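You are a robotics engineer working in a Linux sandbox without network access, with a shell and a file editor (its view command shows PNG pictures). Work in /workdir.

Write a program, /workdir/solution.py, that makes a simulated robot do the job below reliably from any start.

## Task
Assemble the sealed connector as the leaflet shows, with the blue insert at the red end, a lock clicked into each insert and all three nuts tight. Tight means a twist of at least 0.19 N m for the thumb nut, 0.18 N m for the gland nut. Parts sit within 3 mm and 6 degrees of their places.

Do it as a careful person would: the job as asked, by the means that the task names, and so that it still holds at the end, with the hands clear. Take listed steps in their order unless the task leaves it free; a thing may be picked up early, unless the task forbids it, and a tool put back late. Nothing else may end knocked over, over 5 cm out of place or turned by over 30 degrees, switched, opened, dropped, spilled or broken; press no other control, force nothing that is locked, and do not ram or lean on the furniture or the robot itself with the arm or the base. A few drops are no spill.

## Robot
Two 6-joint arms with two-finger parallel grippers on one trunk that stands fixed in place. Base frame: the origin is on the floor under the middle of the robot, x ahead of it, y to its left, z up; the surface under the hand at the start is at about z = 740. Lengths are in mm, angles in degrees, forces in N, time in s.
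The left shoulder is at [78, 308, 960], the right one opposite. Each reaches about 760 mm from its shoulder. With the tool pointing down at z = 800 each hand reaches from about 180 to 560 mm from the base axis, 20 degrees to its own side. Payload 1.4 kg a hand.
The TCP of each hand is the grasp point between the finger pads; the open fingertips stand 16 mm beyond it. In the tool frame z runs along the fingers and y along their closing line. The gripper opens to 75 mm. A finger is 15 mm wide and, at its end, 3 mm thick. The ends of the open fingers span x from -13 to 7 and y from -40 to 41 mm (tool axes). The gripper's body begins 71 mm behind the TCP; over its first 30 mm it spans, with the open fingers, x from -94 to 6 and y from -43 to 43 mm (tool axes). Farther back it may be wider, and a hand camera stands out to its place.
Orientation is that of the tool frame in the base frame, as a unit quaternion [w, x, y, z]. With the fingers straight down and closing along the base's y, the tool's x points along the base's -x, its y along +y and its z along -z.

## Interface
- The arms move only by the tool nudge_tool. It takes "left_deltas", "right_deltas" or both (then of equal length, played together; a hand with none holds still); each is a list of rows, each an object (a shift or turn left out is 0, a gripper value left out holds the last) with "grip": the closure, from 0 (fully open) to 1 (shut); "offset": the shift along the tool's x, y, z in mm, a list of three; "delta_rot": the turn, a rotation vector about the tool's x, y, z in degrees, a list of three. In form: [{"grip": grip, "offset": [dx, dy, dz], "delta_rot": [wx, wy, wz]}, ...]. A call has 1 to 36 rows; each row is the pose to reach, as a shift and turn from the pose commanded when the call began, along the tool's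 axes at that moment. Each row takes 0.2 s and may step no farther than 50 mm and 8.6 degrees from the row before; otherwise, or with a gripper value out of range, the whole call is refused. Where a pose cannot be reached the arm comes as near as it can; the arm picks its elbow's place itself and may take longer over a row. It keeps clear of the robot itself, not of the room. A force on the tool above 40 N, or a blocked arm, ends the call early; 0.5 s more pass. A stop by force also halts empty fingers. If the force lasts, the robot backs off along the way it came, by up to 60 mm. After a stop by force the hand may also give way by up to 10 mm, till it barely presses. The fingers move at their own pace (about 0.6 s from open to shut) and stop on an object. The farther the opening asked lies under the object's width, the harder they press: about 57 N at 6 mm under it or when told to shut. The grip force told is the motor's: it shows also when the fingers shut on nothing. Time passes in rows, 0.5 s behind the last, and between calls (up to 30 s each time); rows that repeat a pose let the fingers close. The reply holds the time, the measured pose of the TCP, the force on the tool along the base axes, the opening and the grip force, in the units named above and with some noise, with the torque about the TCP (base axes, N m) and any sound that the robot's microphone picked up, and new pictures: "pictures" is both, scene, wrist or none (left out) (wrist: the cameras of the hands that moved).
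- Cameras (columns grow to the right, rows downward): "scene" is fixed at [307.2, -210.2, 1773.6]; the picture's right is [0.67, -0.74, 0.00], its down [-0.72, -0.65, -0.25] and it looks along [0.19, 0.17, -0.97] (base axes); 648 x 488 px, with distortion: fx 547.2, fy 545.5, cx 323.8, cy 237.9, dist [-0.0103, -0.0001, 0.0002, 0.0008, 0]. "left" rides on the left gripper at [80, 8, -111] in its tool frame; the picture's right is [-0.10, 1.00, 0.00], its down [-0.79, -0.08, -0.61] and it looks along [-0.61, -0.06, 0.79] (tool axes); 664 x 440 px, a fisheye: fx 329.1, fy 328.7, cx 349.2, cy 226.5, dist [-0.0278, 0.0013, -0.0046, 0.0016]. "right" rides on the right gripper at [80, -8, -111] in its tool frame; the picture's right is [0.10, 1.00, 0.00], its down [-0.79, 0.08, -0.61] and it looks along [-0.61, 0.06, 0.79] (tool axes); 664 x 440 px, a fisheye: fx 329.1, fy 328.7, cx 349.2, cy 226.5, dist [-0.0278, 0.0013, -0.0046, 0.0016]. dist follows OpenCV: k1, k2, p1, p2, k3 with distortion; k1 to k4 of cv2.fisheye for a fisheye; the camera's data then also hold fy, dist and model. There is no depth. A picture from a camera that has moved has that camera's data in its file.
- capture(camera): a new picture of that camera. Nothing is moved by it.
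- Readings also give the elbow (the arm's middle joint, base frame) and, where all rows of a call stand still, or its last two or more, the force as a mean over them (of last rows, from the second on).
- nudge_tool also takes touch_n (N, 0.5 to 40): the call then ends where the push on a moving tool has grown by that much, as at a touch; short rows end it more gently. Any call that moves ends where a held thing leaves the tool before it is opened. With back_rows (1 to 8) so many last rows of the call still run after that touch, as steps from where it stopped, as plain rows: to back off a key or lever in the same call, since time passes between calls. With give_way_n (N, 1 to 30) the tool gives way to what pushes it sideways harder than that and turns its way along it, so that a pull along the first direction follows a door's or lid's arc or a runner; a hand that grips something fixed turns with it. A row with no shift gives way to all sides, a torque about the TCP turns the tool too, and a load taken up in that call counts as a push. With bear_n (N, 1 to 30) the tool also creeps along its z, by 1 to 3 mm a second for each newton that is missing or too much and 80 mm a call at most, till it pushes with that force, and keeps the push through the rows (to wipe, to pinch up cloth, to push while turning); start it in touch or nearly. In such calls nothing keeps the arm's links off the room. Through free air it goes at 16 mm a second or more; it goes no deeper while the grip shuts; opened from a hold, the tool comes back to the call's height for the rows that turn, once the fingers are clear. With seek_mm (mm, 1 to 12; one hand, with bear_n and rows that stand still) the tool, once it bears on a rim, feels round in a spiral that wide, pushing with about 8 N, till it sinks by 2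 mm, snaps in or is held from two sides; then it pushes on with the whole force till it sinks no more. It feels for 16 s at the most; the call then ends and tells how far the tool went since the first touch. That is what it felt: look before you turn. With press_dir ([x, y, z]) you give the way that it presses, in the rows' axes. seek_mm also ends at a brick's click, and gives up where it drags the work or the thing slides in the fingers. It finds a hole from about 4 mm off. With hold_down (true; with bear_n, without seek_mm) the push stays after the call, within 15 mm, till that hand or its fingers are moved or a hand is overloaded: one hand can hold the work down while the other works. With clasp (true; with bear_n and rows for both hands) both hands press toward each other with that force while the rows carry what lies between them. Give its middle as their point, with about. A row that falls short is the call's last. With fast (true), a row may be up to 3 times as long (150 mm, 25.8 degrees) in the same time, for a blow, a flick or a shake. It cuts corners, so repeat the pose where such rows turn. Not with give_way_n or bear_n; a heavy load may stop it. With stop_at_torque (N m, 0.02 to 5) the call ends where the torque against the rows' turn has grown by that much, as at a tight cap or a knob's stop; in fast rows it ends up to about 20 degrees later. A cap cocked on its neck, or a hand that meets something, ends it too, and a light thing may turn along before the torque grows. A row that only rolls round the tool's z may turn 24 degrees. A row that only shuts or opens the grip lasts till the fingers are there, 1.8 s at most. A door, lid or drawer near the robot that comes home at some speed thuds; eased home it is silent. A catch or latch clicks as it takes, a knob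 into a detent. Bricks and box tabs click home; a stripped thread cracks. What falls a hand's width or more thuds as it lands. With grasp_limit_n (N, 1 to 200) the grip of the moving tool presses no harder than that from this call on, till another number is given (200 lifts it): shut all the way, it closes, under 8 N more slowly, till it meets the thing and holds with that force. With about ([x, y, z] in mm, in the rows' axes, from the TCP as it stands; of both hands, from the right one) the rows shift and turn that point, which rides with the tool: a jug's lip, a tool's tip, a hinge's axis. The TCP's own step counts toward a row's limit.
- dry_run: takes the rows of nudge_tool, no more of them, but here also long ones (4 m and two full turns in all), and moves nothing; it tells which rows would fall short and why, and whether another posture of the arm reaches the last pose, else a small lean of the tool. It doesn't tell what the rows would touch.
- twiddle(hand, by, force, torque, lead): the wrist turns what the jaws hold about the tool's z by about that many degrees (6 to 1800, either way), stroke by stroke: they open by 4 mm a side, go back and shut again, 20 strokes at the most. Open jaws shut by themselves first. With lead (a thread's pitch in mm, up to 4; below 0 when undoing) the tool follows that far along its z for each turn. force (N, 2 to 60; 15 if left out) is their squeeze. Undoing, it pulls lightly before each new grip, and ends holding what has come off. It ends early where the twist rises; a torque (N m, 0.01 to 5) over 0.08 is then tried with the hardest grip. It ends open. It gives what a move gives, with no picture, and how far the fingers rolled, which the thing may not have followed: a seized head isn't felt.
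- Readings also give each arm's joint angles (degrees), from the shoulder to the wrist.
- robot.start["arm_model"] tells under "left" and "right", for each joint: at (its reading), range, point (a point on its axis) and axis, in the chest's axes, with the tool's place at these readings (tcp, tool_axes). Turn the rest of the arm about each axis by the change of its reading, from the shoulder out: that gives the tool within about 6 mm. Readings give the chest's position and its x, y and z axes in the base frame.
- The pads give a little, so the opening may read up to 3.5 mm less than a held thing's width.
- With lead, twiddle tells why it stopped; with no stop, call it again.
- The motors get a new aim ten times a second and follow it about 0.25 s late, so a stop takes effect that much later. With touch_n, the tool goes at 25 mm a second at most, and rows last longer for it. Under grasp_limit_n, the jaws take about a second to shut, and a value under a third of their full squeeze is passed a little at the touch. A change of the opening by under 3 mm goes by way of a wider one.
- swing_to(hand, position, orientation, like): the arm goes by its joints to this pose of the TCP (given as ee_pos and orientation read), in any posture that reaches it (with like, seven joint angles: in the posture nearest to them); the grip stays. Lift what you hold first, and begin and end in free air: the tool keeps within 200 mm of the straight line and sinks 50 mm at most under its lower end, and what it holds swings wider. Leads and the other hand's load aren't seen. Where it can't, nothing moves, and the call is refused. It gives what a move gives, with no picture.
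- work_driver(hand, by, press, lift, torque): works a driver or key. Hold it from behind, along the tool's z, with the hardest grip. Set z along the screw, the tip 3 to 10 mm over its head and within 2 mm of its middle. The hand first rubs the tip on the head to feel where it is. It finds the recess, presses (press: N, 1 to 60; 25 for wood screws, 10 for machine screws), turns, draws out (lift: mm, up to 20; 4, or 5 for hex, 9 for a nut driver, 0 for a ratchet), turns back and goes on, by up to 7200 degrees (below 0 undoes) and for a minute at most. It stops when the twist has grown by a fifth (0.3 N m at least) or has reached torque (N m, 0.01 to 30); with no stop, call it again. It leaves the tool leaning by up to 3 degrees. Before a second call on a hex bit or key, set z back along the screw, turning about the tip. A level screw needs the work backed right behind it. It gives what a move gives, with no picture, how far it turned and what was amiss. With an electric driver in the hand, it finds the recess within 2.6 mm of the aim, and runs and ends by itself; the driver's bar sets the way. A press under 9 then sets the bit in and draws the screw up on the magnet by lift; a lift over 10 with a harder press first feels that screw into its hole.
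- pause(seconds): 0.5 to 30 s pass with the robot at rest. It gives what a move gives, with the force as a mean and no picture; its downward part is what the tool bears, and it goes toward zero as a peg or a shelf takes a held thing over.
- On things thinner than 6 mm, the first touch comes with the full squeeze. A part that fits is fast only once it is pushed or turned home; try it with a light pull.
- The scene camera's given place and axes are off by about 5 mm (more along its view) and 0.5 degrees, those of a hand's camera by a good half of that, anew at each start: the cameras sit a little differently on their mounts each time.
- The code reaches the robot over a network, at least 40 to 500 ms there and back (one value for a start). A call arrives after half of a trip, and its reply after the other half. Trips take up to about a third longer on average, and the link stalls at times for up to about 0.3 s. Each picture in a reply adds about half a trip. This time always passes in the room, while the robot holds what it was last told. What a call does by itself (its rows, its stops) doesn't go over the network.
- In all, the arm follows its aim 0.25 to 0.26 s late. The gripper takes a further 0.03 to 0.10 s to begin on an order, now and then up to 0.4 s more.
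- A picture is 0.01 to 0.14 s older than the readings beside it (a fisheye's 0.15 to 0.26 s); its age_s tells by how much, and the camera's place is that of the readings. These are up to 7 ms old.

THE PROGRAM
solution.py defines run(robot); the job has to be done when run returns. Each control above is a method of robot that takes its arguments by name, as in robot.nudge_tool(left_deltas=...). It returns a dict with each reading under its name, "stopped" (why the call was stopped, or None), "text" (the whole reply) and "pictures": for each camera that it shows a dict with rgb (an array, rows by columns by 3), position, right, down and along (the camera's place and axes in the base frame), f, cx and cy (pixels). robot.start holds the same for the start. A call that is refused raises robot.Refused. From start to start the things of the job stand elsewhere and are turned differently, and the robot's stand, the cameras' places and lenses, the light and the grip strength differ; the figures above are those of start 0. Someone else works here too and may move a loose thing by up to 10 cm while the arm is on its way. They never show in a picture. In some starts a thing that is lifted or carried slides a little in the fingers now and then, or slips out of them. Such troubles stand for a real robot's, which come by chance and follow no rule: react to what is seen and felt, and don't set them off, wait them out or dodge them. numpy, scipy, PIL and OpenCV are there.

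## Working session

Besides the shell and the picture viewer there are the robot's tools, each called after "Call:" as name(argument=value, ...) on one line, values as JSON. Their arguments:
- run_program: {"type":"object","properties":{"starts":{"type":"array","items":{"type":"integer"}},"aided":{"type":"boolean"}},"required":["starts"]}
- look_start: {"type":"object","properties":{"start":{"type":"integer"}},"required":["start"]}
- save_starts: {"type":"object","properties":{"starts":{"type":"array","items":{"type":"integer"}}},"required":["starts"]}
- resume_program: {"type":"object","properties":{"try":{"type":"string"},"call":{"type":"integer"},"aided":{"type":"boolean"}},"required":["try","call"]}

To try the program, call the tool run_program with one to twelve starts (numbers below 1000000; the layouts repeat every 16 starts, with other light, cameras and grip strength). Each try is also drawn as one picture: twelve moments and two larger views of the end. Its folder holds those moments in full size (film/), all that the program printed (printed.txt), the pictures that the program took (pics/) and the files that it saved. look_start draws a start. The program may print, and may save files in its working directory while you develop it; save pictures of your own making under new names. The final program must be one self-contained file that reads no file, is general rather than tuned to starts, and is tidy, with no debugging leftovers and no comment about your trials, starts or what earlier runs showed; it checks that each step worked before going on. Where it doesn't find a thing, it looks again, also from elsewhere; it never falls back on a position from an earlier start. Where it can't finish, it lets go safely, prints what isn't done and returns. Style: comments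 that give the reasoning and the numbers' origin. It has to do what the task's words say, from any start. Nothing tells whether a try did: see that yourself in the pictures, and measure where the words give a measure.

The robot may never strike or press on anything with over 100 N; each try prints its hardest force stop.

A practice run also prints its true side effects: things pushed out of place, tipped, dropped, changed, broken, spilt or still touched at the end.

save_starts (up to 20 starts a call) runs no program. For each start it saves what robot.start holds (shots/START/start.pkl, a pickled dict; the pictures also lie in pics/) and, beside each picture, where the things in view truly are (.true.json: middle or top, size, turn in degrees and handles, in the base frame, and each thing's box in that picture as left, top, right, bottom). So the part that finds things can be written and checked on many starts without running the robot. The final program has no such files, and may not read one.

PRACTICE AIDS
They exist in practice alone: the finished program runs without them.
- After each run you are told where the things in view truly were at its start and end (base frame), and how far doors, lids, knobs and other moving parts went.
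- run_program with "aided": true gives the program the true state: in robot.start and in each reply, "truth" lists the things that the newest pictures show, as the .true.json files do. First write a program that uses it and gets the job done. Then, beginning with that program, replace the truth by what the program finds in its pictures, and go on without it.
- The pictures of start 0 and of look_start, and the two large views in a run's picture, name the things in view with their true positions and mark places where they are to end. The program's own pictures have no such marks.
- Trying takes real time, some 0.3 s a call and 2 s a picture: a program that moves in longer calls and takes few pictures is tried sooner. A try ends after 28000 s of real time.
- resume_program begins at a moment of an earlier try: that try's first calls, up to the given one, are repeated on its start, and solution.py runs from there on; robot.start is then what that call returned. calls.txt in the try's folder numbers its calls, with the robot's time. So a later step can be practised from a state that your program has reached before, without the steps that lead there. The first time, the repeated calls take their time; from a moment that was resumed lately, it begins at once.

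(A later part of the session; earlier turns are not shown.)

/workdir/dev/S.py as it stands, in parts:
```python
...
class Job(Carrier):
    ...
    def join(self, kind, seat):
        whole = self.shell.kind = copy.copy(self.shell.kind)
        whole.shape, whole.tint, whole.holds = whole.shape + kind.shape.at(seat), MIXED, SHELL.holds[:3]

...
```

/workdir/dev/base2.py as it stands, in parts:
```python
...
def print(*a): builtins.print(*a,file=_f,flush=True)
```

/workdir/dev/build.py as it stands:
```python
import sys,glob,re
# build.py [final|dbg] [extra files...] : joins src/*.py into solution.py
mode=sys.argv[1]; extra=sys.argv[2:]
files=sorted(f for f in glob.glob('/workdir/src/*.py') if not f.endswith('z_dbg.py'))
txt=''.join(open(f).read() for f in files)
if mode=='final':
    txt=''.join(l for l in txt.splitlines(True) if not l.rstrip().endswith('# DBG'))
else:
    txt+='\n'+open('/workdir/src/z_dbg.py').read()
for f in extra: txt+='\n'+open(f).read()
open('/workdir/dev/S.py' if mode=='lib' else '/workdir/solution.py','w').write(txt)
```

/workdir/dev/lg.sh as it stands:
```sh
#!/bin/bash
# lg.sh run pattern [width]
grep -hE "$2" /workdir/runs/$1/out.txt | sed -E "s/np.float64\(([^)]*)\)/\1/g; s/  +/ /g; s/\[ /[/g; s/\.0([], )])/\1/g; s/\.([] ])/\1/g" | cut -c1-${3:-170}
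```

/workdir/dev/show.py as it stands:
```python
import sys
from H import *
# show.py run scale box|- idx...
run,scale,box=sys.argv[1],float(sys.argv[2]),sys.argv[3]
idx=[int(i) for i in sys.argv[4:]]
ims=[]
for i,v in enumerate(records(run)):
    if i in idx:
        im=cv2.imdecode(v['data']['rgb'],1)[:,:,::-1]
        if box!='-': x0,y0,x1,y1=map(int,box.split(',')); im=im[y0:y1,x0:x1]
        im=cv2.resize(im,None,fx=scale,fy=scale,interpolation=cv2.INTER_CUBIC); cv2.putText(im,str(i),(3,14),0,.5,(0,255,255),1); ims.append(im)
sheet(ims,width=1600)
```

View /workdir/runs/025_start8/film.png

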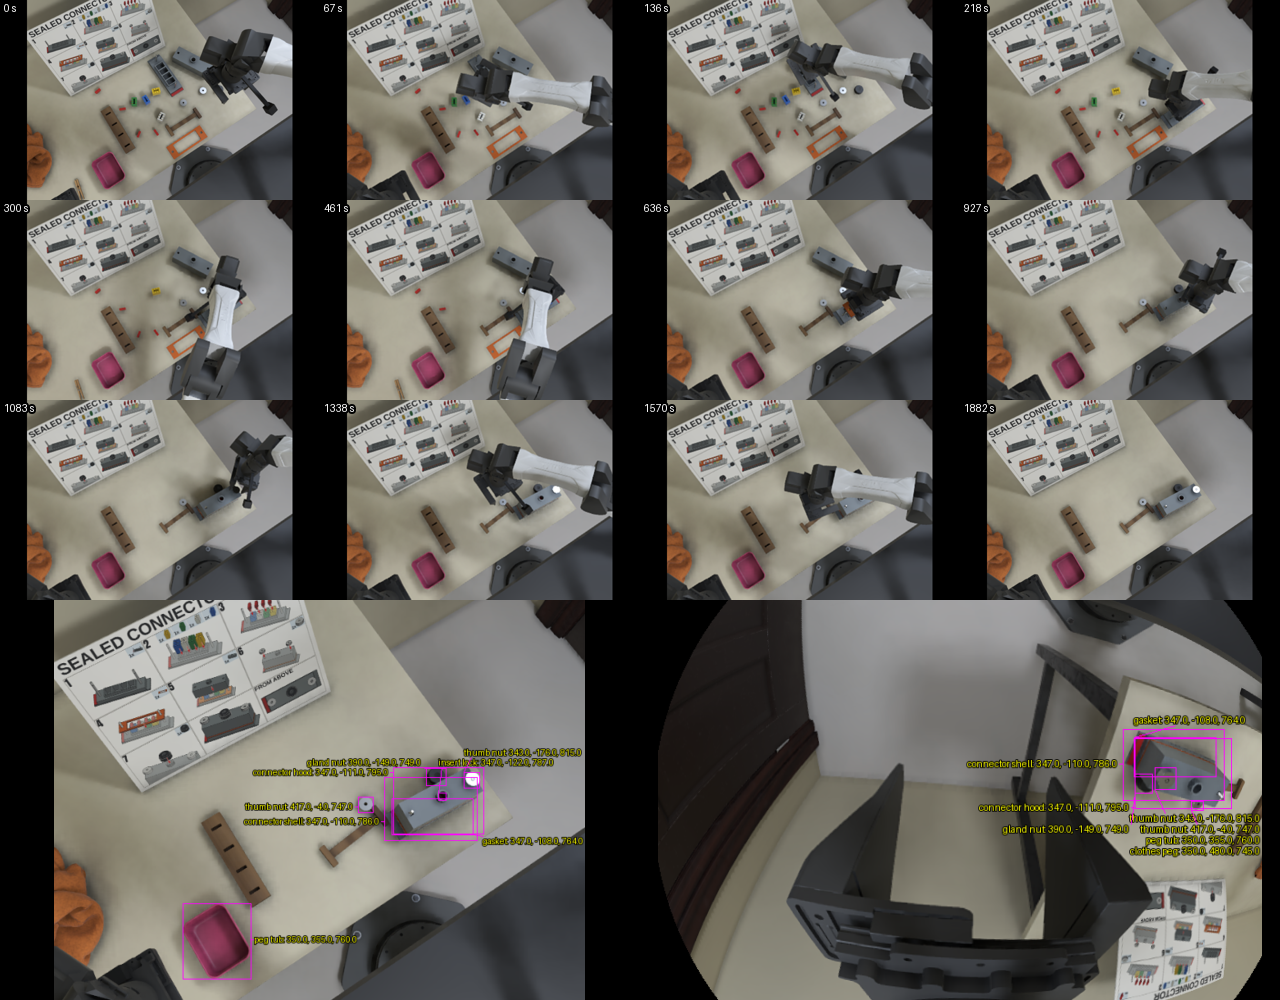

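```bash
cd /workdir/dev; ./lg.sh 025_start8 "FOUND|PICK|PUT|SETBACK|HUNT|CONFIRM" 170 | awk 'NR<=30 || (NR>=48 && NR<=75)'
```

```text
[26] FOUND hood [(0.93, 519, -122, 740, 0)]
[26] FOUND blue insert [(0.98, 490, 107, 740, 1)]
[26] FOUND white insert [(0.91, 404, 96, 740, 0), (0.3, 378, -148, 729, 0)]
[26] FOUND green insert [(0.91, 506, 149, 740, 0)]
[26] FOUND yellow insert [(0.99, 498, 58, 740, 0)]
[26] FOUND gland nut [(0.79, 377, -150, 741, 1), (0.41, 407, -96, 736, 0)]
[26] FOUND gasket [(0.96, 279, 65, 740, 1)]
[26] FOUND thumb nut [(0.91, 406, -96, 740, 0), (0.9, 407, -5, 741, 0)]
[26] FOUND lock [(0.97, 367, 142, 740, 0), (0.9, 397, 200, 740, 0), (0.88, 620, 244, 740, 0), (0.86, 509, 201, 740, 0)]
[26] PICK shell right cost 9.2 pitch 25 w 56 at [538 -10 740] 0 to [300 -120 740] 90
[30] CONFIRM shell 0.85 [1 2.1 -0.3 -0.1 -0.2 -0.1] TRUE [545, -7, 780] yaw 1 tilt 0 foot 740.0
[41] PUT [4.6 -2.2 2.1 -0 -1.4 0.5] [-2.9 -3.7 18.7]
[44] CONFIRM shell 0.89 [0.4 -0.7 5.5 0.3 -4.2 0.4] TRUE [309, -117, 786] yaw 91 tilt 4 foot 740.0
[44] PICK blue insert left cost 3.1 pitch 15 w 30 at [490 109 740] 0 to [370 -60 740] 90
[46] CONFIRM blue insert 0.94 [0.6 -0.3 -0.5 0.3 -0.3 0.3] TRUE [496, 111, 758] yaw -90 tilt 0 foot 740.0
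[57] PUT [-0.5 0.1 -0.1 0.2 -0.4 -0.1] [0.6 -0.3 9.9]
[60] CONFIRM blue insert 0.95 [-0.9 -0.2 2.2 0.2 0.1 -0.1] TRUE [378, -57, 758] yaw -90 tilt 0 foot 740.0
[60] PICK blue insert right cost 1.3 pitch 0 w 30 at [370 -61 742] 0 to [303 -151 749] 90
[63] CONFIRM blue insert 0.99 [3 -0.6 -2 0 -0.3 -0.4] TRUE [378, -57, 758] yaw -90 tilt 0 foot 740.0
[85] PICK white insert right cost 4 pitch 15 w 30 at [404 96 740] 0 to [306 -124 751] 91
[86] CONFIRM white insert 0.97 [0.1 1.6 2.1 0.2 -0.1 -0.1] TRUE [411, 98, 758] yaw -149 tilt 0 foot 740.0
[108] PICK green insert left cost 6.4 pitch 10 w 30 at [506 150 740] 0 to [308 -95 752] -89
[110] CONFIRM green insert 0.99 [2.5 -0.5 -1.1 0.3 -0.4 0.2] TRUE [513, 152, 758] yaw -122 tilt 0 foot 740.0
[136] PICK yellow insert left cost 6.3 pitch 10 w 30 at [498 59 740] 0 to [313 -72 757] -90
[137] CONFIRM yellow insert 0.94 [0.5 -1.2 0.7 0.1 -0.1 -0.2] TRUE [505, 61, 758] yaw -19 tilt 0 foot 740.0
[163] PICK lock right cost 6.6 pitch 15 w 24 at [367 142 740] 0 to [318 -143 778] 89
[167] CONFIRM lock 0.96 [2.2 0.1 1.3 0 -0.4 0.3] TRUE [373, 144, 750] yaw 93 tilt 0 foot 740.0
[197] PICK lock left cost 7.7 pitch 15 w 24 at [397 200 740] 0 to [321 -115 776] -91
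[199] CONFIRM lock 0.92 [0.7 -1.4 -1.5 -0 -0.5 0.4] TRUE [402, 201, 750] yaw -144 tilt 0 foot 740.0
[227] PICK lock left cost 6.5 pitch 10 w 24 at [509 201 740] 0 to [325 -90 782] 90
[390] PICK hood right cost 1.7 pitch 10 w 52 at [519 -122 740] 0 to [336 -106 767] 88
[391] CONFIRM hood 0.89 [0.8 0.9 -0.6 -0 0 0 ] TRUE [526, -120, 768] yaw 28 tilt 0 foot 740.0
[419] PICK thumb nut right cost 1.3 pitch 5 w 26 at [406 -96 740] 0 to [333 -173 810] 27
[420] CONFIRM thumb nut 0.67 [1.6 0.3 -1.1 0 0.1 0 ] TRUE [413, -94, 747] yaw -116 tilt 0 foot 740.0
[422] HUNT thumb nut [(0.86, 405, -96, 744, 0)]
[422] PICK thumb nut right cost 1.3 pitch 5 w 26 at [405 -96 744] 0 to [333 -173 810] -3
[423] CONFIRM thumb nut 0.65 [2.6 -0.6 -3.4 0.1 0.4 0 ] TRUE [413, -94, 747] yaw -116 tilt 0 foot 740.0
[560] PICK thumb nut right cost 1.5 pitch 10 w 26 at [407 -5 740] 0 to [345 -49 819] -18
[562] CONFIRM thumb nut 0.32 [2.9 2.1 0.5 0.1 0.2 -0 ] TRUE [417, -4, 747] yaw -57 tilt 0 foot 740.0
[564] HUNT thumb nut [(0.79, 408, -5, 744, 0), (0.34, 647, -69, 741, 0), (0.29, 745, 69, 738, 0)]
[564] PICK thumb nut right cost 1.5 pitch 10 w 26 at [408 -5 744] 0 to [345 -49 819] -3
[565] CONFIRM thumb nut 0.28 [2.1 -0.4 -2.5 -0.1 0.2 -0 ] TRUE [417, -4, 747] yaw -57 tilt 0 foot 740.0
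[567] HUNT thumb nut [(0.86, 409, -5, 745, 0)]
[567] PICK thumb nut right cost 1.5 pitch 10 w 26 at [409 -5 745] 0 to [345 -49 819] -3
[568] CONFIRM thumb nut 0.27 [2.3 0.5 -3.3 0 0.1 -0 ] TRUE [417, -4, 747] yaw -57 tilt 0 foot 740.0
[570] HUNT thumb nut [(0.88, 409, -5, 743, 0)]
[570] PICK thumb nut right cost 1.5 pitch 10 w 26 at [409 -5 743] 0 to [345 -49 819] -3
[571] CONFIRM thumb nut 0.3 [2 0.3 -1.9 -0 0.1 -0 ] TRUE [417, -4, 747] yaw -57 tilt 0 foot 740.0
[573] HUNT thumb nut [(0.84, 409, -5, 745, 0), (0.3, 750, 72, 738, 0), (0.2, 650, -55, 745, 0)]
[573] PICK thumb nut right cost 1.5 pitch 10 w 26 at [409 -5 745] 0 to [345 -49 819] -3
[574] CONFIRM thumb nut 0.32 [1.6 0.8 -2.4 -0.1 0.2 -0 ] TRUE [417, -4, 747] yaw -57 tilt 0 foot 740.0
[576] HUNT thumb nut [(0.75, 409, -5, 744, 0), (0.28, 749, 72, 738, 0), (0.22, 650, -55, 745, 0)]
[576] PICK thumb nut right cost 1.5 pitch 10 w 26 at [409 -5 744] 0 to [345 -49 819] -3
[577] CONFIRM thumb nut 0.31 [2.3 0.6 -3.3 0.1 0 0 ] TRUE [417, -4, 747] yaw -57 tilt 0 foot 740.0
[579] HUNT thumb nut [(0.81, 409, -5, 743, 0), (0.61, 665, 325, 737, 0), (0.27, 751, 72, 743, 0)]
[579] PICK thumb nut right cost 1.5 pitch 10 w 26 at [409 -5 743] 0 to [345 -49 819] -3
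[580] CONFIRM thumb nut 0.3 [1.5 0.2 -1.2 -0.1 0.1 -0 ] TRUE [417, -4, 747] yaw -57 tilt 0 foot 740.0
[582] HUNT thumb nut [(0.84, 409, -5, 744, 0), (0.25, 649, -55, 745, 0), (0.24, 748, 72, 744, 0)]
```

```bash
cd /workdir/dev; ./lg.sh 025_start5 "PICK thumb|PUT|SETBACK|HUNT|CONFIRM thumb|DOWN|HAND|SHELL" 170 | awk '/PICK thumb/{f=1} f' | head -50; echo; ./lg.sh 025_start7 "PICK thumb|PUT|SETBACK|HUNT|CONFIRM thumb|TIGHTEN|stopped|Stopped" 250 | awk '/PICK thumb/{f=1} f' | head -30
```

```text
[362] PICK thumb nut right cost 1.5 pitch 5 w 26 at [418 -133 740] 0 to [323 -120 808] 106
[364] CONFIRM thumb nut 0.99 [2.6 1.2 -1.1 -0 0 0 ] TRUE [418, -133, 747] yaw 96 tilt 0 foot 740.0
[370] HAND 0.7 0.75 52 [-1.6 -0.1 -0.6] [-0.1 0.5 0 ] 23.2
[372] HAND 0.94 0.95 53 [0.3 -0 -0.4] [-0.1 0.2 0 ] 23.2
[372] SHELL 0.73 388 [-0 0.8 -0.8 0.5 0.1 0.5] [377 -87] 31
[373] HAND 0.96 0.97 54 [0.2 -0 -0.2] [-0.1 0.3 0 ] 23.2
[373] SHELL 0.76 353 [0.2 -1.6 -0 -0.1 -0.1 -0.4] [377 -87] 31
[374] DOWN 84.5 83.8 [-0.8 -0.5 0.3] 0
[375] DOWN 81.5 81.3 [-1.1 -0.5 0.7] 0
[376] DOWN 78.5 79.6 [-0.2 0.3 5.4] 0
[377] DOWN 75.5 79 [0.8 0.7 12.6] 0
[378] DOWN 76 78.9 [0.4 -1.4 13.3] 1
[379] DOWN 75.9 78.8 [1.2 -0.7 14.9] 2
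[380] DOWN 75.8 78.9 [0.7 -0.2 11.9] 3
[381] DOWN 75.9 79 [2 -0.5 14.1] 4
[382] SETBACK fit the thumb nut the thumb nut does not go down
[384] HAND 0.59 0.61 53 [0 -0 -0.4] [0 -0.1 -0 ] 23.2
[388] PUT [1.1 0.6 2 0.7 -0.7 0.1] [-0.6 -3.4 15.4]
[391] CONFIRM thumb nut 0.83 [1 0.1 -2.1 0.1 0.3 -0 ] TRUE [407, -170, 747] yaw -113 tilt 0 foot 740.0
[391] PICK thumb nut right cost 1.4 pitch 10 w 26 at [409 -168 738] 0 to [320 -121 809] 91
[392] CONFIRM thumb nut 0.38 [-1.9 -0.7 0.4 0.2 -0 0 ] TRUE [407, -170, 747] yaw -113 tilt 0 foot 740.0
[394] HUNT thumb nut [(0.85, 407, -171, 741, 0)]
[394] PICK thumb nut right cost 1.4 pitch 10 w 26 at [407 -171 741] 0 to [320 -121 809] 31
[395] CONFIRM thumb nut 0.36 [2.4 -0.6 -1.9 0.1 0.4 -0 ] TRUE [407, -170, 747] yaw -113 tilt 0 foot 740.0
[397] HUNT thumb nut [(0.86, 407, -171, 742, 0)]
[397] PICK thumb nut right cost 1.4 pitch 10 w 26 at [407 -171 742] 0 to [320 -121 809] 31
[398] CONFIRM thumb nut 0.33 [2.5 -0.2 -2.5 0.1 0.5 0 ] TRUE [407, -170, 747] yaw -113 tilt 0 foot 740.0
[400] HUNT thumb nut [(0.86, 407, -171, 742, 0)]
[400] PICK thumb nut right cost 1.4 pitch 10 w 26 at [407 -171 742] 0 to [320 -121 809] 31
[401] CONFIRM thumb nut 0.33 [2.8 0.2 -2.6 -0.1 0.5 0 ] TRUE [407, -170, 747] yaw -113 tilt 0 foot 740.0
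[403] HUNT thumb nut [(0.84, 407, -171, 741, 0), (0.43, 712, -113, 738, 0), (0.42, 693, 41, 746, 0)]
[403] PICK thumb nut right cost 1.4 pitch 10 w 26 at [407 -171 741] 0 to [320 -121 809] 31
[404] CONFIRM thumb nut 0.35 [2.7 -0.9 -1.8 -0 0.5 0 ] TRUE [407, -170, 747] yaw -113 tilt 0 foot 740.0
[406] HUNT thumb nut [(0.86, 407, -171, 741, 0)]
[406] PICK thumb nut right cost 1.4 pitch 10 w 26 at [407 -171 741] 0 to [320 -121 809] 31
[407] CONFIRM thumb nut 0.34 [2.9 -1.3 -2.2 0.1 0.4 0 ] TRUE [407, -170, 747] yaw -113 tilt 0 foot 740.0
[409] HUNT thumb nut [(0.86, 407, -171, 742, 0)]
[409] PICK thumb nut right cost 1.4 pitch 10 w 26 at [407 -171 742] 0 to [320 -121 809] 31
[410] CONFIRM thumb nut 0.33 [2.6 -0.9 -2.3 0.2 0.4 0 ] TRUE [407, -170, 747] yaw -113 tilt 0 foot 740.0
[412] HUNT thumb nut [(0.85, 407, -171, 742, 0)]
[412] PICK thumb nut right cost 1.4 pitch 10 w 26 at [407 -171 742] 0 to [320 -121 809] 31
[413] CONFIRM thumb nut 0.35 [3.5 0 -2.7 0.2 0.5 -0 ] TRUE [407, -170, 747] yaw -113 tilt 0 foot 740.0
[415] HUNT thumb nut [(0.83, 407, -171, 740, 0), (0.42, 691, 48, 747, 0), (0.42, 728, -108, 738, 0)]
[415] PICK thumb nut right cost 1.4 pitch 10 w 26 at [407 -171 740] 0 to [320 -121 809] 31
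[416] CONFIRM thumb nut 0.3 [2.6 -0.4 -1.5 0.1 0.4 0 ] TRUE [407, -170, 747] yaw -113 tilt 0 foot 740.0
[418] HUNT thumb nut [(0.81, 407, -171, 741, 0), (0.44, 694, 41, 746, 0), (0.39, 727, -108, 739, 0)]
[418] PICK thumb nut right cost 1.4 pitch 10 w 26 at [407 -171 741] 0 to [320 -121 809] 31
[419] CONFIRM thumb nut 0.33 [2.9 -0.9 -2.6 0.1 0.4 -0 ] TRUE [407, -170, 747] yaw -113 tilt 0 foot 740.0
[421] HUNT thumb nut [(0.85, 407, -171, 742, 0), (0.42, 713, -112, 738, 0), (0.37, 691, 48, 746, 0)]
[421] SETBACK fit the thumb nut no good grip on the thumb nut was found

[408] PICK thumb nut right cost 1.8 pitch 10 w 26 at [308 -143 740] 0 to [422 -57 809] -121
[409] CONFIRM thumb nut 0.77 [-1.4 1.9 -0.8 -0.1 -0.1 0 ] TRUE [305, -144, 747] yaw -140 tilt 0 foot 740.0
[529] r 36 at [433 -56 827] err [1 0.4 9.2 0.1 -0.6 21 ] F [-3.4 -0.6 1.5] w 24.4 {'stop_at_torque': 0.15} stopped in row 33 (right hand): the torque grew by the amount asked; the commanded pose is now the measured one
[546] TIGHTEN 1.05 [1.6 -4.2 23.9] [0.15, 0.12, 0.2, 0.22, 0.23, 0.22, 0.31, 0.29, 0.27, 0.28, 0.31, 0.36, 0.36] 
[549] PICK thumb nut right cost 31.4 pitch 10 w 26 at [384 -154 740] 0 to [420 -182 808] -35
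[551] r 3 at [385.1 -153.8 821.5] err [1.5 0.3 17 0.3 -0.2 0.2] F [-1.4 0.2 1.1] w 40.4 stops so far: 1, the hardest at 40 N | stopped in row 3 (right hand): the force on the tool passed its limit at 40 N (the readings are from after the stop); the c
[551] SETBACK fit the thumb nut the right arm was stopped on its way
[552] PICK thumb nut right cost 31.5 pitch 10 w 26 at [384 -154 740] 0 to [422 -185 808] -63
[553] r 11 at [383.9 -153.6 822.1] err [0.1 0.8 17.6 -0.8 -0.8 -0.2] F [0.2 1.3 5.2] w 40 stops so far: 2, the hardest at 42 N | stopped in row 11 (right hand): the force on the tool passed its limit at 42 N (the readings are from after the stop); th
[553] SETBACK fit the thumb nut the right arm was stopped on its way
[554] PICK thumb nut right cost 31.5 pitch 10 w 26 at [384 -154 740] 0 to [422 -185 807] -4
[555] CONFIRM thumb nut 0.88 [-0.7 1.3 -1.4 0.1 0.3 -0 ] TRUE [379, -154, 747] yaw -80 tilt 0 foot 740.0
[556] r 1 at [377.7 -151.8 798.2] err [-5.8 0.5 18.2 0.6 1.3 0.2] F [-1.1 -0.5 0 ] w 40 stops so far: 3, the hardest at 42 N | stopped in row 1 (right hand): the force on the tool passed its limit at 40 N (the readings are from after the stop); the c
[558] SETBACK fit the thumb nut the fingers did not close on the thumb nut
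[559] PICK thumb nut right cost 31.5 pitch 10 w 26 at [384 -152 739] 0 to [422 -185 808] 26
[560] CONFIRM thumb nut 0.88 [-4.9 -3.5 -4.8 0 0.2 -0 ] TRUE [379, -154, 747] yaw -80 tilt 0 foot 740.0
[561] r 2 at [382.8 -150.1 818.5] err [5 3.1 43.2 0.9 0.1 0.6] F [-2 -2 14.7] w 39.6 stops so far: 4, the hardest at 43 N | stopped in row 2 (right hand): the force on the tool passed its limit at 43 N (the readings are from after the stop); the comm
[563] SETBACK fit the thumb nut the fingers did not close on the thumb nut
[564] PICK thumb nut left cost 5.8 pitch 20 w 26 at [378 -154 734] 0 to [310 10 740] -165
[567] CONFIRM thumb nut 0.89 [3.1 0.1 9.6 -0 -0.1 -0 ] TRUE [379, -154, 747] yaw -80 tilt 0 foot 740.0
[567] PICK thumb nut left cost 6.5 pitch 10 w 26 at [381 -155 743] 0 to [310 10 740] 180
[568] CONFIRM thumb nut 0.69 [-0.2 1.3 -0.4 -0 0 -0 ] TRUE [379, -154, 747] yaw -80 tilt 0 foot 740.0
[572] HUNT thumb nut [(0.86, 380, -154, 744, 0)]
[572] PICK thumb nut right cost 31.5 pitch 10 w 26 at [380 -154 744] 0 to [422 -185 808] -48
[573] CONFIRM thumb nut 0.89 [-0.1 -0.5 -8.1 -0.1 0.2 0 ] TRUE [379, -154, 747] yaw -80 tilt 0 foot 740.0
[574] r 2 at [380.3 -155.6 820.6] err [-0.1 -0.5 43.1 -0.6 -0.6 -0.2] F [-2.4 0.4 15 ] w 39.6 stops so far: 5, the hardest at 45 N | stopped in row 2 (right hand): the force on the tool passed its limit at 45 N (the readings are from after the stop);
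[576] SETBACK fit the thumb nut the fingers did not close on the thumb nut
[577] PICK thumb nut right cost 31.7 pitch 5 w 26 at [380 -154 736] 0 to [423 -186 808] 11
[578] CONFIRM thumb nut 0.91 [-0.6 1.4 -2.3 0 0 0 ] TRUE [379, -154, 747] yaw -80 tilt 0 foot 740.0
[579] r 2 at [379.1 -154.2 819.9] err [-1.2 0.9 43.1 2.2 0.4 -0.5] F [0.6 -3.7 12.6] w 40 stops so far: 6, the hardest at 56 N | stopped in row 2 (right hand): the force on the tool passed its limit at 56 N (the readings are from after the stop); the
```

```bash
cd /workdir/dev; for s in 2 5 7 8; do echo == $s; ./lg.sh 025_start$s "TASK fit the (gask|hood|thumb|gland)|DOWN" 170 | sed -E 's/^\[[0-9]+\] DOWN ([0-9.]+) ([0-9.]+) \[[^ ]+ [^ ]+ ([^ ]+) ?\] ([0-9])/\1:\2:\3:\4/' | tr '\n' ' ' | sed 's/\[[0-9]*\] TASK/\n/g' | cut -c1-600; echo; done; grep -n "view" ../runs/025_start5/out.txt | awk '$1 ~ /\[(37[0-3]|39[0-8])\]/'; grep  "view" ../runs/025_start8/out.txt | awk '$1 ~ /\[(56[0-5])\]/'
```

```text
== 2

 fit the gasket 0 84.5:83.4:-0.9:0 81.5:81.9:0:0 78.5:79.6:0.7:0 75.5:76.1:-0.2:0 72.5:73.1:0.2:0 69.5:70.3:-1:0 66.5:66.8:-0.4:0 63.5:64.6:0.5:0 60.5:61.4:0.5:0 57.5:58.3:-0.2:0 45.5:46:0.9:0 33.5:35.1:-0.3:0 21.5:22.2:0.8:0 18.5:20:0.2:0 15.5:16.5:0.4:0 13:15.3:3:0 
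 fit the hood 0 84.5:84.9:-2:0 81.5:81.4:-1.9:0 78.5:79.5:-1.4:0 75.5:76.4:-1.7:0 72.5:73.9:-1.9:0 69.5:70.3:-0.9:0 66.5:67.2:-1.7:0 63.5:64.5:-1.3:0 60.5:61.7:-1.8:0 57.5:58.3:-1.3:0 45.5:46.8:-2.1:0 33.5:34.4:-2.1:0 21.5:22.9:1:0 18.5:22.1:5.7:0 
 fit the thumb nut 0 84.5:83.9:0.5:0 81.5:81.5:0.1:0 78.5:78.5:-0.3:0 75.5:75.4:-0.1:0 72.5:72.3:0.3:0 70:70.6:2.8:0 
 fit the thumb nut 0 84.5:84.7:-0.3:0 81.5:81.4:-0.3:0 78.5:79:0.8:0 75.5:75.7:0.5:0 72.5:72.9:0.8:0 70:72.3:2.3:0 
 fit the gland nut 0 81:80.7:0.6:0 78:77.7:1.9:0 75:77:5.8:0 72:76.3:10.1:0 73.3:76.4:8.5:1 73.4:76.6:7.9:2 73.6:76.5:10.3:3 73.5:76.5:7.9:4 
 fit the gland nut 1 81:81.5:0.6:0 78:78.2:-0.3:0 75:77.5:5.6:0 74.5:77.3:8.8:1 74.3:72.5:0:2 71.3:71.8:2.2:0 69:71.4:7:0 

== 5

 fit the gasket 0 84.5:85.9:1.2:0 81.5:82.5:-0.3:0 78.5:80.3:0.5:0 75.5:76.5:0.6:0 72.5:74.2:-0.3:0 69.5:71.4:-0.1:0 66.5:67.9:1.2:0 63.5:66.1:6.2:0 63.1:66:6.9:1 63:62.8:-0.8:2 60:61:0:0 57:57.3:0.2:0 45:46.4:0.9:0 33:33.7:0:0 21:22.4:0.8:0 18:20.2:0.3:0 15:15.8:1.2:0 13:15.1:1.5:0 
 fit the hood 0 84.5:83.6:-1:0 81.5:80.8:-1.1:0 78.5:77.7:-1.6:0 75.5:74.6:-1.4:0 72.5:71.3:-2.1:0 69.5:70.2:-1.7:0 66.5:66.2:0.3:0 63.5:65.8:4.7:0 62.8:62.1:-1.7:1 59.8:59.4:-3:0 56.8:56.6:-1.8:0 44.8:44.2:-1.6:0 32.8:32.4:-1.2:0 20.8:21.4:1.6:0 17.8:20.6:4.5:0 
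 fit the thumb nut 0 84.5:83.8:0.3:0 81.5:81.3:0.7:0 78.5:79.6:5.4:0 75.5:79:12.6:0 76:78.9:13.3:1 75.9:78.8:14.9:2 75.8:78.9:11.9:3 75.9:79:14.1:4 
 fit the thumb nut 1 
 fit the thumb nut 2 
 fit the thumb nut 3 
 fit the thumb nut 4 
 fit the thumb nut 5 

== 7

 fit the gasket 0 84.5:85.2:-0.1:0 81.5:81.9:0.9:0 78.5:79:-0.8:0 75.5:75.9:0.4:0 72.5:72.8:0.2:0 69.5:70.3:1:0 66.5:66.2:0.8:0 63.5:64.2:-0.4:0 60.5:61.4:-0.3:0 57.5:58.6:-0.1:0 45.5:46.4:-0.6:0 33.5:34.9:0.4:0 21.5:22.8:0:0 18.5:19.9:0.6:0 15.5:16.3:1.8:0 13:15.3:3.7:0 
 fit the hood 0 84.5:83.7:-0.8:0 81.5:82:-1.2:0 78.5:79.2:-0.8:0 75.5:75.5:-1.1:0 72.5:73.4:-1.4:0 69.5:70:-1.6:0 66.5:67.8:3.4:0 63.5:66.9:6.6:0 63.9:63.4:-2.4:1 60.9:61:-1.3:0 57.9:58.1:-1.4:0 45.9:46.2:-2:0 33.9:35.7:-2.2:0 21.9:22.6:0.7:0 18.9:21.5:4:0 
 fit the thumb nut 0 84.5:85:-0.5:0 81.5:82:-1:0 78.5:79.1:0.2:0 75.5:76.1:0.6:0 72.5:72.2:0.4:0 70:71.9:4:0 
 fit the thumb nut 0 
 fit the thumb nut 1 
 fit the thumb nut 2 
 fit the thumb nut 3 
 fit the thumb nut 4 
 fit the thumb nut 5 

== 8

 fit the gasket 0 84.5:83.5:-0.4:0 81.5:80.8:1.4:0 78.5:79.4:1.1:0 75.5:75.9:-0.7:0 72.5:72.9:-0.4:0 69.5:69.6:0.5:0 66.5:66.7:3.4:0 63.5:66:7.4:0 63:65.6:12.9:1 62.6:65.4:12.6:2 62.4:65.3:12.6:3 62.3:65.1:9.6:4 
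 fit the gasket 1 84.5:83.1:-0.2:0 81.5:79.8:0.9:0 78.5:78:1.1:0 75.5:75.6:0:0 72.5:72.4:0.6:0 69.5:69.1:0.8:0 66.5:67.1:3.8:0 63.5:66.4:12.7:0 63.4:66.3:13.2:1 63.3:66.2:13.3:2 63.2:66:12.4:3 63:65.8:9.8:4 
 fit the gasket 2 84.5:84.3:0.3:0 81.5:81.4:0:0 78.5:78.9:0:0 75.5:76.1:0.9:0 72.5:73.3:0.5:0 69.5:69.6:-0.2:0 66.5:67.3:0.4:0 63.5:66.3:8.1:0 63.3:66.4:6.8:1 63.4:66.1:9:2 63.1:66.3:9.1:3 63.3:65.4:3.2:4 60.3:64.6:6.5:0 61.6:62.3:1.2:1 58.6:60.7:1.2:0 55.6:56.1:0.2:0 43.6:44.4:0.3:0 31.6:33.9:0.4:0 19.6:22.4:0.1:0 16.6:18.6:1.1:0 13.6:16.8:3.3:0 
 fit the hood 0 84.5:83.9:-1.6:0 81.5:81.4:-1.8:0 78.5:77.9:-1.6:0 75.5:74.9:-1.7:0 72.5:71.4:-1.5:0 69.5:69.1:2.8:0 66.5:67.8:4.3:0 63.5:64.7:4.2:0 60.5:59.9:-1.7:0 57.5:56.9:-1.6:0 45.5:44.7:0.3:0 33.5:33.4:1.6:0 21.5:22.3:4:0 18.5:20.8:10.4:0 17.6:20.4:13.8:0 
 fit the thumb nut 0 84.5:84.3:0.3:0 81.5:80.9:0.1:0 78.5:78.8:0:0 75.5:74.1:-0.5:0 72.5:72.5:2.5:0 70:71.7:8.5:0 
 fit the thumb nut 0 
 fit the thumb nut 1 
 fit the thumb nut 2 
 fit the thumb nut 3 
 fit the thumb nut 4 
 fit the thumb nut 5 

644:[370] view 87
648:[372] view 88
652:[373] view 89
687:[391] view 92
692:[392] view 93
695:[393] view 94
697:[394] view 95
701:[395] view 96
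704:[396] view 97
706:[397] view 98
710:[398] view 99
[560] view 119
[562] view 120
[563] view 121
[564] view 122
[565] view 123
```

```bash
cd /workdir/dev; cat H.py show.py | head -70; python show.py 025_start5 1 - 88 89 93 96
```

```text
import os,sys,pickle,glob,time,subprocess
os.environ['OFFLINE']='1'
subprocess.run([sys.executable,'/workdir/dev/build.py','lib'])
sys.path.insert(0,'/workdir/dev')
import S
from S import *
class Fake:
    def __init__(s,start): s.start=start; s.truth=start.get('truth')
def records(run):
    f=open(f'/workdir/runs/{run}/views.pkl','rb')
    while True:
        try: yield pickle.load(f)
        except EOFError: return
def load(run,only=None,calibrated=False):
    robot=Fake(pickle.load(open(f'/workdir/runs/{run}/start.pkl','rb')))
    arms={s:Arm(robot,s) for s in('left','right')}; views=[]
    for i,v in enumerate(records(run)):
        if only is not None and i not in only: views.append(None); continue
        a=arms[v['side']]; a.reading=v['reading']; a.opening=v['opening']
        if calibrated: a.correct(v['errors']); a.mount=v['mount']
        d=dict(v['data']); d['rgb']=cv2.imdecode(d['rgb'],1)
        w=View(d,a); w.truth=v['truth']; w.call=v['call']; w.rec=v; views.append(w)
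    return robot,arms,views
def tpose(t):
    return frame(rot(0,0,t['yaw']),[*t['centre'][:2],t['foot_top_z'][0]])
def overlay(view,items,scale=3,pad=25,box=None):
    """items: (shape,pose) ; crop round them"""
    U=[]
    for shape,pose in items:
        p,_=shape.edges(apply(inv(pose),view.eye)); U.append(view.project(apply(pose,p)))
    A=np.vstack(U) if U else None
    x0,y0,x1,y1=box or (*np.maximum(A.min(0)-pad,0).astype(int),*np.minimum(A.max(0)+pad,view.size).astype(int))
    im=view.data['rgb'][y0:y1,x0:x1,::-1]
    if im.size==0: return np.zeros((10,10,3),np.uint8)
    im=cv2.resize(im,None,fx=scale,fy=scale,interpolation=cv2.INTER_CUBIC)
    for k,uv in enumerate(U):
        for u in (uv-[x0,y0]+.5)*scale-.5: cv2.circle(im,tuple((u*16).astype(int)),12,[(0,255,0),(255,0,255),(255,255,0)][k%3],-1,cv2.LINE_AA,4)
    return im
def sheet(ims,out='/tmp/a.png',width=1900):
    rows=[[]]
    for i in ims:
        i=i[:,:width]
        if sum(j.shape[1]+4 for j in rows[-1])+i.shape[1]>width: rows.append([])
        rows[-1].append(i)
    H=sum(max(j.shape[0] for j in r)+4 for r in rows if r); M=np.zeros((H,max(sum(j.shape[1]+4 for j in r) for r in rows),3),np.uint8); y=0
    for r in rows:
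        if not r: continue
        x=0
        for j in r: M[y:y+j.shape[0],x:x+j.shape[1]]=j; x+=j.shape[1]+4
        y+=max(j.shape[0] for j in r)+4
    cv2.imwrite(out,M)
RUNS=[f'005_start{s}' for s in (0,1,2,3,4,5,6,9,12,13,14,15)]
def dims(make,g,obs,its=6,fixed=(),prior=1.0,verbose=True):
    """obs: list of dict(views,pose,spread,prior,margin); joint fit of shape numbers"""
    keys=[k for k in g if k not in fixed]
    for it in range(its):
        A=np.zeros((len(keys),)*2);b=np.zeros(len(keys)); sh=make(g); sc=[]
        alt=[make({**g,k:g[k]+.003}) for k in keys]
        for o in obs:
            f=Fit(o['views'],sh,o['pose'],o['spread'],prior=o['prior'],windows=(3,2,1.5) if it else (5,3.5,2.5,2),margin=o.get('margin',1.0)); o['pose']=P=f.pose; sc.append(f.score); o['score']=f.score
            if f.score<o.get('least',.4): continue
            Jp=[];Jg=[];M=[];W=[]; c=apply(P,f.pivot)
            for v in o['views']:
                eye=apply(inv(P),v.eye); E=lambda s:Shape((),s.points,s.tangents,s.rounds).edges(eye)
                p,t=E(sh); vis=~sh.hides(p,eye); p=apply(P,p); vis&=v.shows(p) if o.get('margin',1) else True
                if not vis.any(): continue
                uv,n=v.normals(p,t@P[:3,:3].T); w=3 if it<its-2 else 2; m,con=v.find_edges(uv,n,w)
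                sl=np.stack([((v.project(p+.05*a)-uv)*n).sum(1)/.05 for a in np.eye(3)],1)
                Jp.append(np.c_[sl,np.radians(np.cross(p-c,sl))])
                Jg.append(np.stack([((apply(P,q)-p)*sl).sum(1)/.003 if len(q:=E(s)[0])==len(p) else 0*m for s in alt],1))
```

View /tmp/a.png

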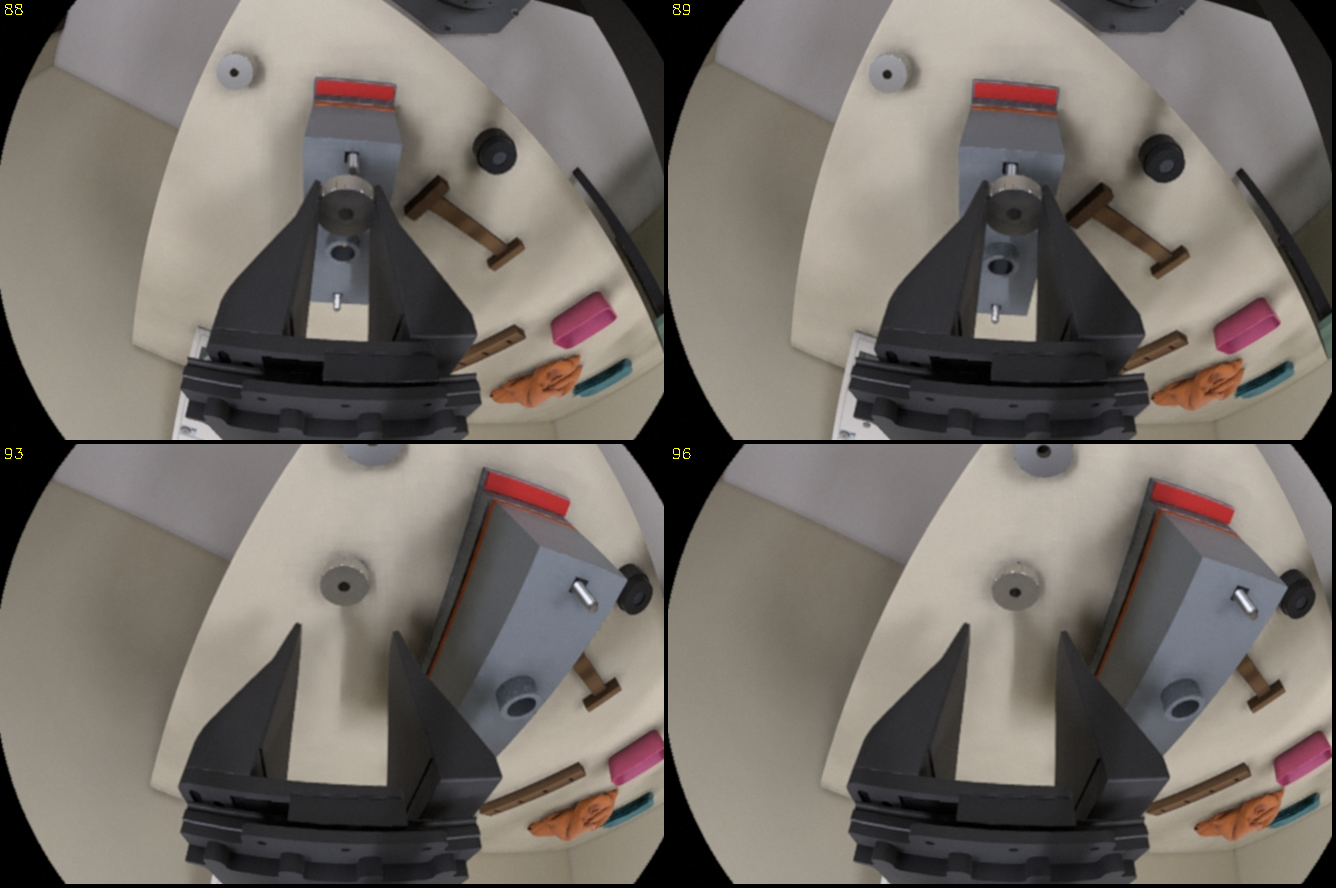

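```bash
cd /workdir/dev; ./lg.sh 025_start5 "^\[(37[1-9]|38[01])\] r" 130; echo; ./lg.sh 025_start2 "^\[(89[5-9]|90[0-3]|92[4-9]|93[0-3])\] (r|SHELL|HAND)" 130; echo;  ./lg.sh 025_start2 "^\[(40[6-9]|41[0-3])\] (r|SHELL|HAND)" 130
```

```text
[371] r 18 at [323.3 -123 858.3] err [1.1 -2 1.1 -0.2 -0.2 -0.3] F [-0.1 -0.5 0.6] w 23.2 
[372] r 1 at [322.6 -123.2 857.6] err [0.4 -2.1 0.5 -0.3 -0.1 -0.3] F [0.2 0.3 -0.4] w 23.2 
[373] r 6 at [321.9 -119.9 843.6] err [-0.8 1.4 1.7 0.2 -0.4 0 ] F [0.3 0.4 -0.3] w 23.2 
[374] r 5 at [324.2 -122.4 841 ] err [0.8 -0.4 -0.7 -0 0.2 0.3] F [-0.8 -0.5 0.3] w 23.2 
[375] r 3 at [324.7 -122.2 838.4] err [1.3 -0.2 -0.3 -0 0.3 0.3] F [-1.1 -0.5 0.7] w 23.2 
[376] r 3 at [324 -122.3 836.8] err [0.6 -0.3 1.1 -0 0.3 0.3] F [-0.2 0.3 5.4] w 23.2 
[377] r 3 at [323.7 -122.2 836.2] err [0.4 -0.3 3.5 -0.1 0.4 0.4] F [0.8 0.7 12.6] w 23.2 
[378] r 18 at [323.2 -121.3 836.1] err [-0.1 0.6 2.9 0 0.4 0.3] F [0.4 -1.4 13.3] w 23.2 
[379] r 18 at [323.1 -121.6 836.1] err [-0.2 0.3 2.9 0.5 0.7 -0.2] F [1.2 -0.7 14.9] w 23.2 
[380] r 18 at [323 -121.6 836.1] err [-0.3 0.3 3.1 0.3 0.7 0.1] F [0.7 -0.2 11.9] w 23.2 
[381] r 18 at [323.1 -121.6 836.2] err [-0.2 0.3 3.1 0.2 1.1 0.1] F [2 -0.5 14.1] w 23.2 

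[895] r 4 at [313.1 -271.8 781.6] err [0 -0.3 -1.7 0.1 0.2 -0.1] F [0.6 0.2 -0.8] w 32.7 
[895] HAND 0.8 0.79 144 [-1.1 -0.1 -2 ] [-0.1 0.9 -0 ] 32.7
[896] r 15 at [416.8 -162.3 853.9] err [1.4 0.8 2.2 0.1 -0 0.1] F [-0.1 0.4 0.8] w 32.7 
[896] HAND 0.74 0.74 147 [0.1 0 -0.1] [-0 0.1 -0 ] 32.7
[896] SHELL 0.7 333 [-1.8 0.1 -0.8 0.5 0.1 -0.1] [415 -162] 85
[897] r 6 at [414.5 -164.2 837.3] err [-1.5 0.6 0.5 0.1 -0.2 -0.1] F [0.3 0.2 0.2] w 32.7 
[897] HAND 0.78 0.76 144 [0.2 -0 -0.3] [-0.1 0.5 -0 ] 32.7
[897] SHELL 0.63 410 [-1 -1.5 -0.5 -0.4 -0 -0.3] [414 -164] 85
[898] r 5 at [417.8 -166.8 835.6] err [1 -0.7 -0.3 0.1 0.1 -0.2] F [0.2 -0.7 0.6] w 32.7 
[899] r 3 at [417.6 -166.7 832.6] err [0.9 -0.6 -0.3 0.1 0.1 -0 ] F [0.2 -0.6 1.9] w 32.7 
[900] r 3 at [417.2 -165.5 831.8] err [0.6 0.6 1.9 0.6 0.1 -0 ] F [1.3 -0.2 5.8] w 32.7 
[901] r 3 at [417.3 -165.6 831.1] err [0.6 0.5 4.2 1 0.1 -0.2] F [1.1 -1.7 10.1] w 32.7 
[902] r 18 at [417.4 -165.1 831.2] err [0.7 1 3.1 1.1 0.3 -0.2] F [0.7 -0.3 8.5] w 32.7 
[903] r 18 at [416.9 -163.9 831.5] err [0.2 2.2 3.2 1.4 0.1 -0.4] F [1.1 0 7.9] w 32.7 
[924] r 4 at [310.3 -131.9 784.4] err [-2.4 -1 -3.1 0.1 0.6 0 ] F [0.2 0.2 -0.3] w 32 
[924] HAND 0.79 0.78 138 [0 -0.1 -2 ] [-0.1 -0.6 0 ] 32.0
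[925] r 15 at [414.2 -161.7 855.9] err [0.2 2 0.3 0.3 0.1 0.2] F [-0.2 0.2 1.2] w 32 
[925] HAND 0.74 0.74 138 [0.1 -0 -0.3] [-0 0 0] 32.0
[925] SHELL 0.69 515 [2.7 -5.6 -1.7 -0.4 -0.1 0.6] [413 -164] 85
[926] r 6 at [418.9 -162.7 840 ] err [-0.2 -1.1 0.3 -0.1 -0.5 -0.3] F [0.2 0.2 -0.1] w 32 
[926] HAND 0.67 0.66 136 [0.2 -0 -0.2] [-0.3 0.1 0 ] 32.0
[926] SHELL 0.64 494 [-0.8 -1.1 0.4 -0.2 -0.2 -0 ] [419 -162] 85
[927] r 5 at [420.2 -162.6 840.4] err [0.3 0 0.5 0 -0 -0.1] F [0.1 0.1 0.6] w 32 
[928] r 3 at [419.7 -162.7 837.1] err [-0.2 -0 0.1 0 0.1 -0 ] F [0.2 0.5 -0.3] w 32 
[929] r 3 at [419.8 -163 836.4] err [-0.1 -0.3 2.5 0.2 0.2 -0.1] F [0.3 -0.2 5.6] w 32 
[930] r 18 at [419.3 -161.8 836.2] err [-0.6 0.9 2.8 0.6 0.5 -0.1] F [0.8 0.8 8.8] w 32 
[931] r 18 at [420.4 -162.7 831.4] err [0.4 -0 -1.8 0.5 0.4 -0.2] F [1.7 0.4 0 ] w 32 
[932] r 3 at [419.8 -162.1 830.7] err [-0.2 0.6 0.5 0.4 0.5 -0.2] F [0.3 0.1 2.2] w 32 
[933] r 3 at [419.8 -162.5 830.3] err [-0.2 0.2 2.4 0.4 0.5 -0.2] F [2.2 0.9 7 ] w 32 

[406] r 12 at [435.1 -185.7 855.6] err [0.3 0.9 0.5 -0.1 0.2 0.3] F [-0.2 -0.7 -0.9] w 23.1 
[406] HAND 0.87 0.87 52 [-0.1 -0.1 0.2] [0.1 0.2 -0 ] 23.1
[406] SHELL 0.81 169 [-0.8 -0.1 -0.2 0.3 -0 0.1] [416 -124] 106
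[407] r 6 at [435.7 -186.8 841.7] err [-0.1 0.1 0.7 -0.4 -0.3 -0.3] F [-0 0.5 0.2] w 23.1 
[407] HAND 0.78 0.79 52 [0.2 0.1 -0.2] [0.1 0.2 -0 ] 23.1
[407] SHELL 0.83 148 [-1.1 -0.3 0.1 0.1 0.1 -0.3] [417 -125] 107
[408] r 5 at [436.2 -188.8 840.3] err [0 -0.8 -0.6 0 0.1 0 ] F [-1 0.2 0.5] w 23.1 
[409] r 3 at [435.9 -188.7 837.9] err [-0.2 -0.7 -0 -0 -0 0 ] F [0 -0.2 0.1] w 23.1 
[410] r 3 at [435.8 -188.5 835 ] err [-0.3 -0.5 0 0 0.1 0 ] F [-0.8 -0.1 -0.3] w 23.1 
[411] r 3 at [436.1 -189 831.9] err [0 -1 -0.1 -0 -0 0 ] F [0.3 1 -0.1] w 23.1 
[412] r 3 at [436 -188.5 828.7] err [-0.1 -0.5 -0.2 -0 -0 0 ] F [-0.4 -0.1 0.3] w 23.1 
[413] r 3 at [436.3 -188.6 827 ] err [0.3 -0.6 0.6 0.1 0 0 ] F [-0.8 -1 2.8] w 23.1 
```

```bash
cd /workdir; cat > solution.py <<'E'
def run(robot):
    f=open('out.txt','w')
    print(robot.start['right_ee_pos'], file=f)
    r=robot.nudge_tool(right_deltas=[{"offset":[0,0,0]}]*4, bear_n=8, seek_mm=4)
    print('\n'.join(l for l in r['text'].split('\n') if not l.startswith(('left','chest'))), file=f)
    f.close()
E
sed -n '370,378p' runs/025_start5/calls.txt | cut -c1-120; grep -n "DOWN" runs/025_start8/out.txt | sed -n 6,9p
```

```text
370 708.7 s nudge_tool
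371 713.1 s nudge_tool
372 713.9 s nudge_tool
373 716.7 s nudge_tool
374 719.2 s nudge_tool
375 720.4 s nudge_tool
376 721.5 s nudge_tool
377 722.7 s nudge_tool
378 726.9 s nudge_tool
529:[310] DOWN 69.5 69.6 [0.  0.6 0.5] 0
531:[311] DOWN 66.5 66.7 [0.6 1.4 3.4] 0
533:[312] DOWN 63.5 66.0 [ 0.1 -0.9  7.4] 0
535:[313] DOWN 63.0 65.6 [ 0.1  1.2 12.9] 1
```

Call:
resume_program(try="025_start5", call=376, aided=true)

```text
start 5: the program ran to its end; ended at 732 s after 1 calls; force stops 0; side effects: hood nut is still touched; picture: runs/026_start5/film.png
truly, at the start (base frame, mm): connector shell middle [529.0, -42.0, 780.0], turned 11.0 degrees; blue contact insert middle [582.0, 51.0, 758.0], turned -28.0 degrees; white contact insert middle [379.0, 157.0, 758.0], turned -172.0 degrees; green contact insert middle [600.0, 114.0, 758.0], turned 163.0 degrees; yellow contact insert middle [451.0, 165.0, 758.0], turned -3.0 degrees; gasket middle [345.0, 35.0, 754.0], turned -91.0 degrees; connector hood middle [568.0, -149.0, 768.0], turned 7.0 degrees; insert lock middle [505.0, 187.0, 750.0], turned -170.0 degrees; insert lock middle [505.0, 274.0, 757.0], turned -6.0 degrees; insert lock middle [551.0, 269.0, 757.0], turned -6.0 degrees; insert lock middle [509.0, 120.0, 750.0], turned 95.0 degrees; thumb nut middle [418.0, -133.0, 747.0], turned 96.0 degrees; thumb nut middle [336.0, -206.0, 747.0], turned 66.0 degrees; gland nut middle [277.0, -16.0, 749.0], turned -42.0 degrees; clothes peg middle [350.0, 480.0, 745.0], turned -10.0 degrees; gasket rest middle [345.0, 35.0, 746.0], turned -91.0 degrees
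truly, at the end (base frame, mm): connector shell middle [376.0, -88.0, 780.0], turned 30.0 degrees; blue contact insert middle [345.0, -106.0, 764.0], turned -150.0 degrees; white contact insert middle [366.0, -94.0, 764.0], turned 30.0 degrees; green contact insert middle [386.0, -82.0, 764.0], turned 30.0 degrees; yellow contact insert middle [408.0, -70.0, 764.0], turned -150.0 degrees; gasket middle [376.0, -88.0, 758.0], turned -150.0 degrees; connector hood middle [376.0, -89.0, 789.0], turned 30.0 degrees; insert lock middle [345.0, -106.0, 782.0], turned -150.0 degrees; insert lock middle [366.0, -94.0, 782.0], turned 30.0 degrees; thumb nut middle [321.0, -120.0, 820.0], turned -173.0 degrees; thumb nut middle [336.0, -206.0, 747.0], turned 66.0 degrees; gland nut middle [277.0, -16.0, 749.0], turned -42.0 degrees; gasket rest middle [347.0, 35.0, 746.0], turned -90.0 degrees; peg tub middle [350.0, 355.0, 760.0], turned -90.0 degrees; clothes peg middle [350.0, 480.0, 745.0], turned -10.0 degrees; lock rack middle [528.0, 273.0, 748.0], turned -95.0 degrees
```

```bash
cd /workdir; cat runs/026_start5/out.txt
```

```text
[322.1, -127.4, 836.4]
time_s: 731.7
right_ee_pos: [319.7, -123.6, 829.3]
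right_orientation: [0.032, -0.256, 0.966, -0.008]
right_wrist_force: [1.3, 0.4, 2.2]
right_mean force: [0.48, -0.48, 8.05]
right_ft_torque: [0.0, 0.11, 0.0]
right_grip_width: 23.2
right_gripper_force: 50.0
right_joint angles: [34.6, 24.1, 0.0, 110.5, 42.2, 92.1, 4.9]
right_elbow: [165.0, -227.0, 1201.1]
right joints allow a turn about the tool's z of: [120.0, -130.0]
the right tool went since the first touch: [-2.1, 2.9, -8.0]
stopped in row 4 (right hand): it sank and bears again, or is held from two sides; the commanded pose is now the measured one
```

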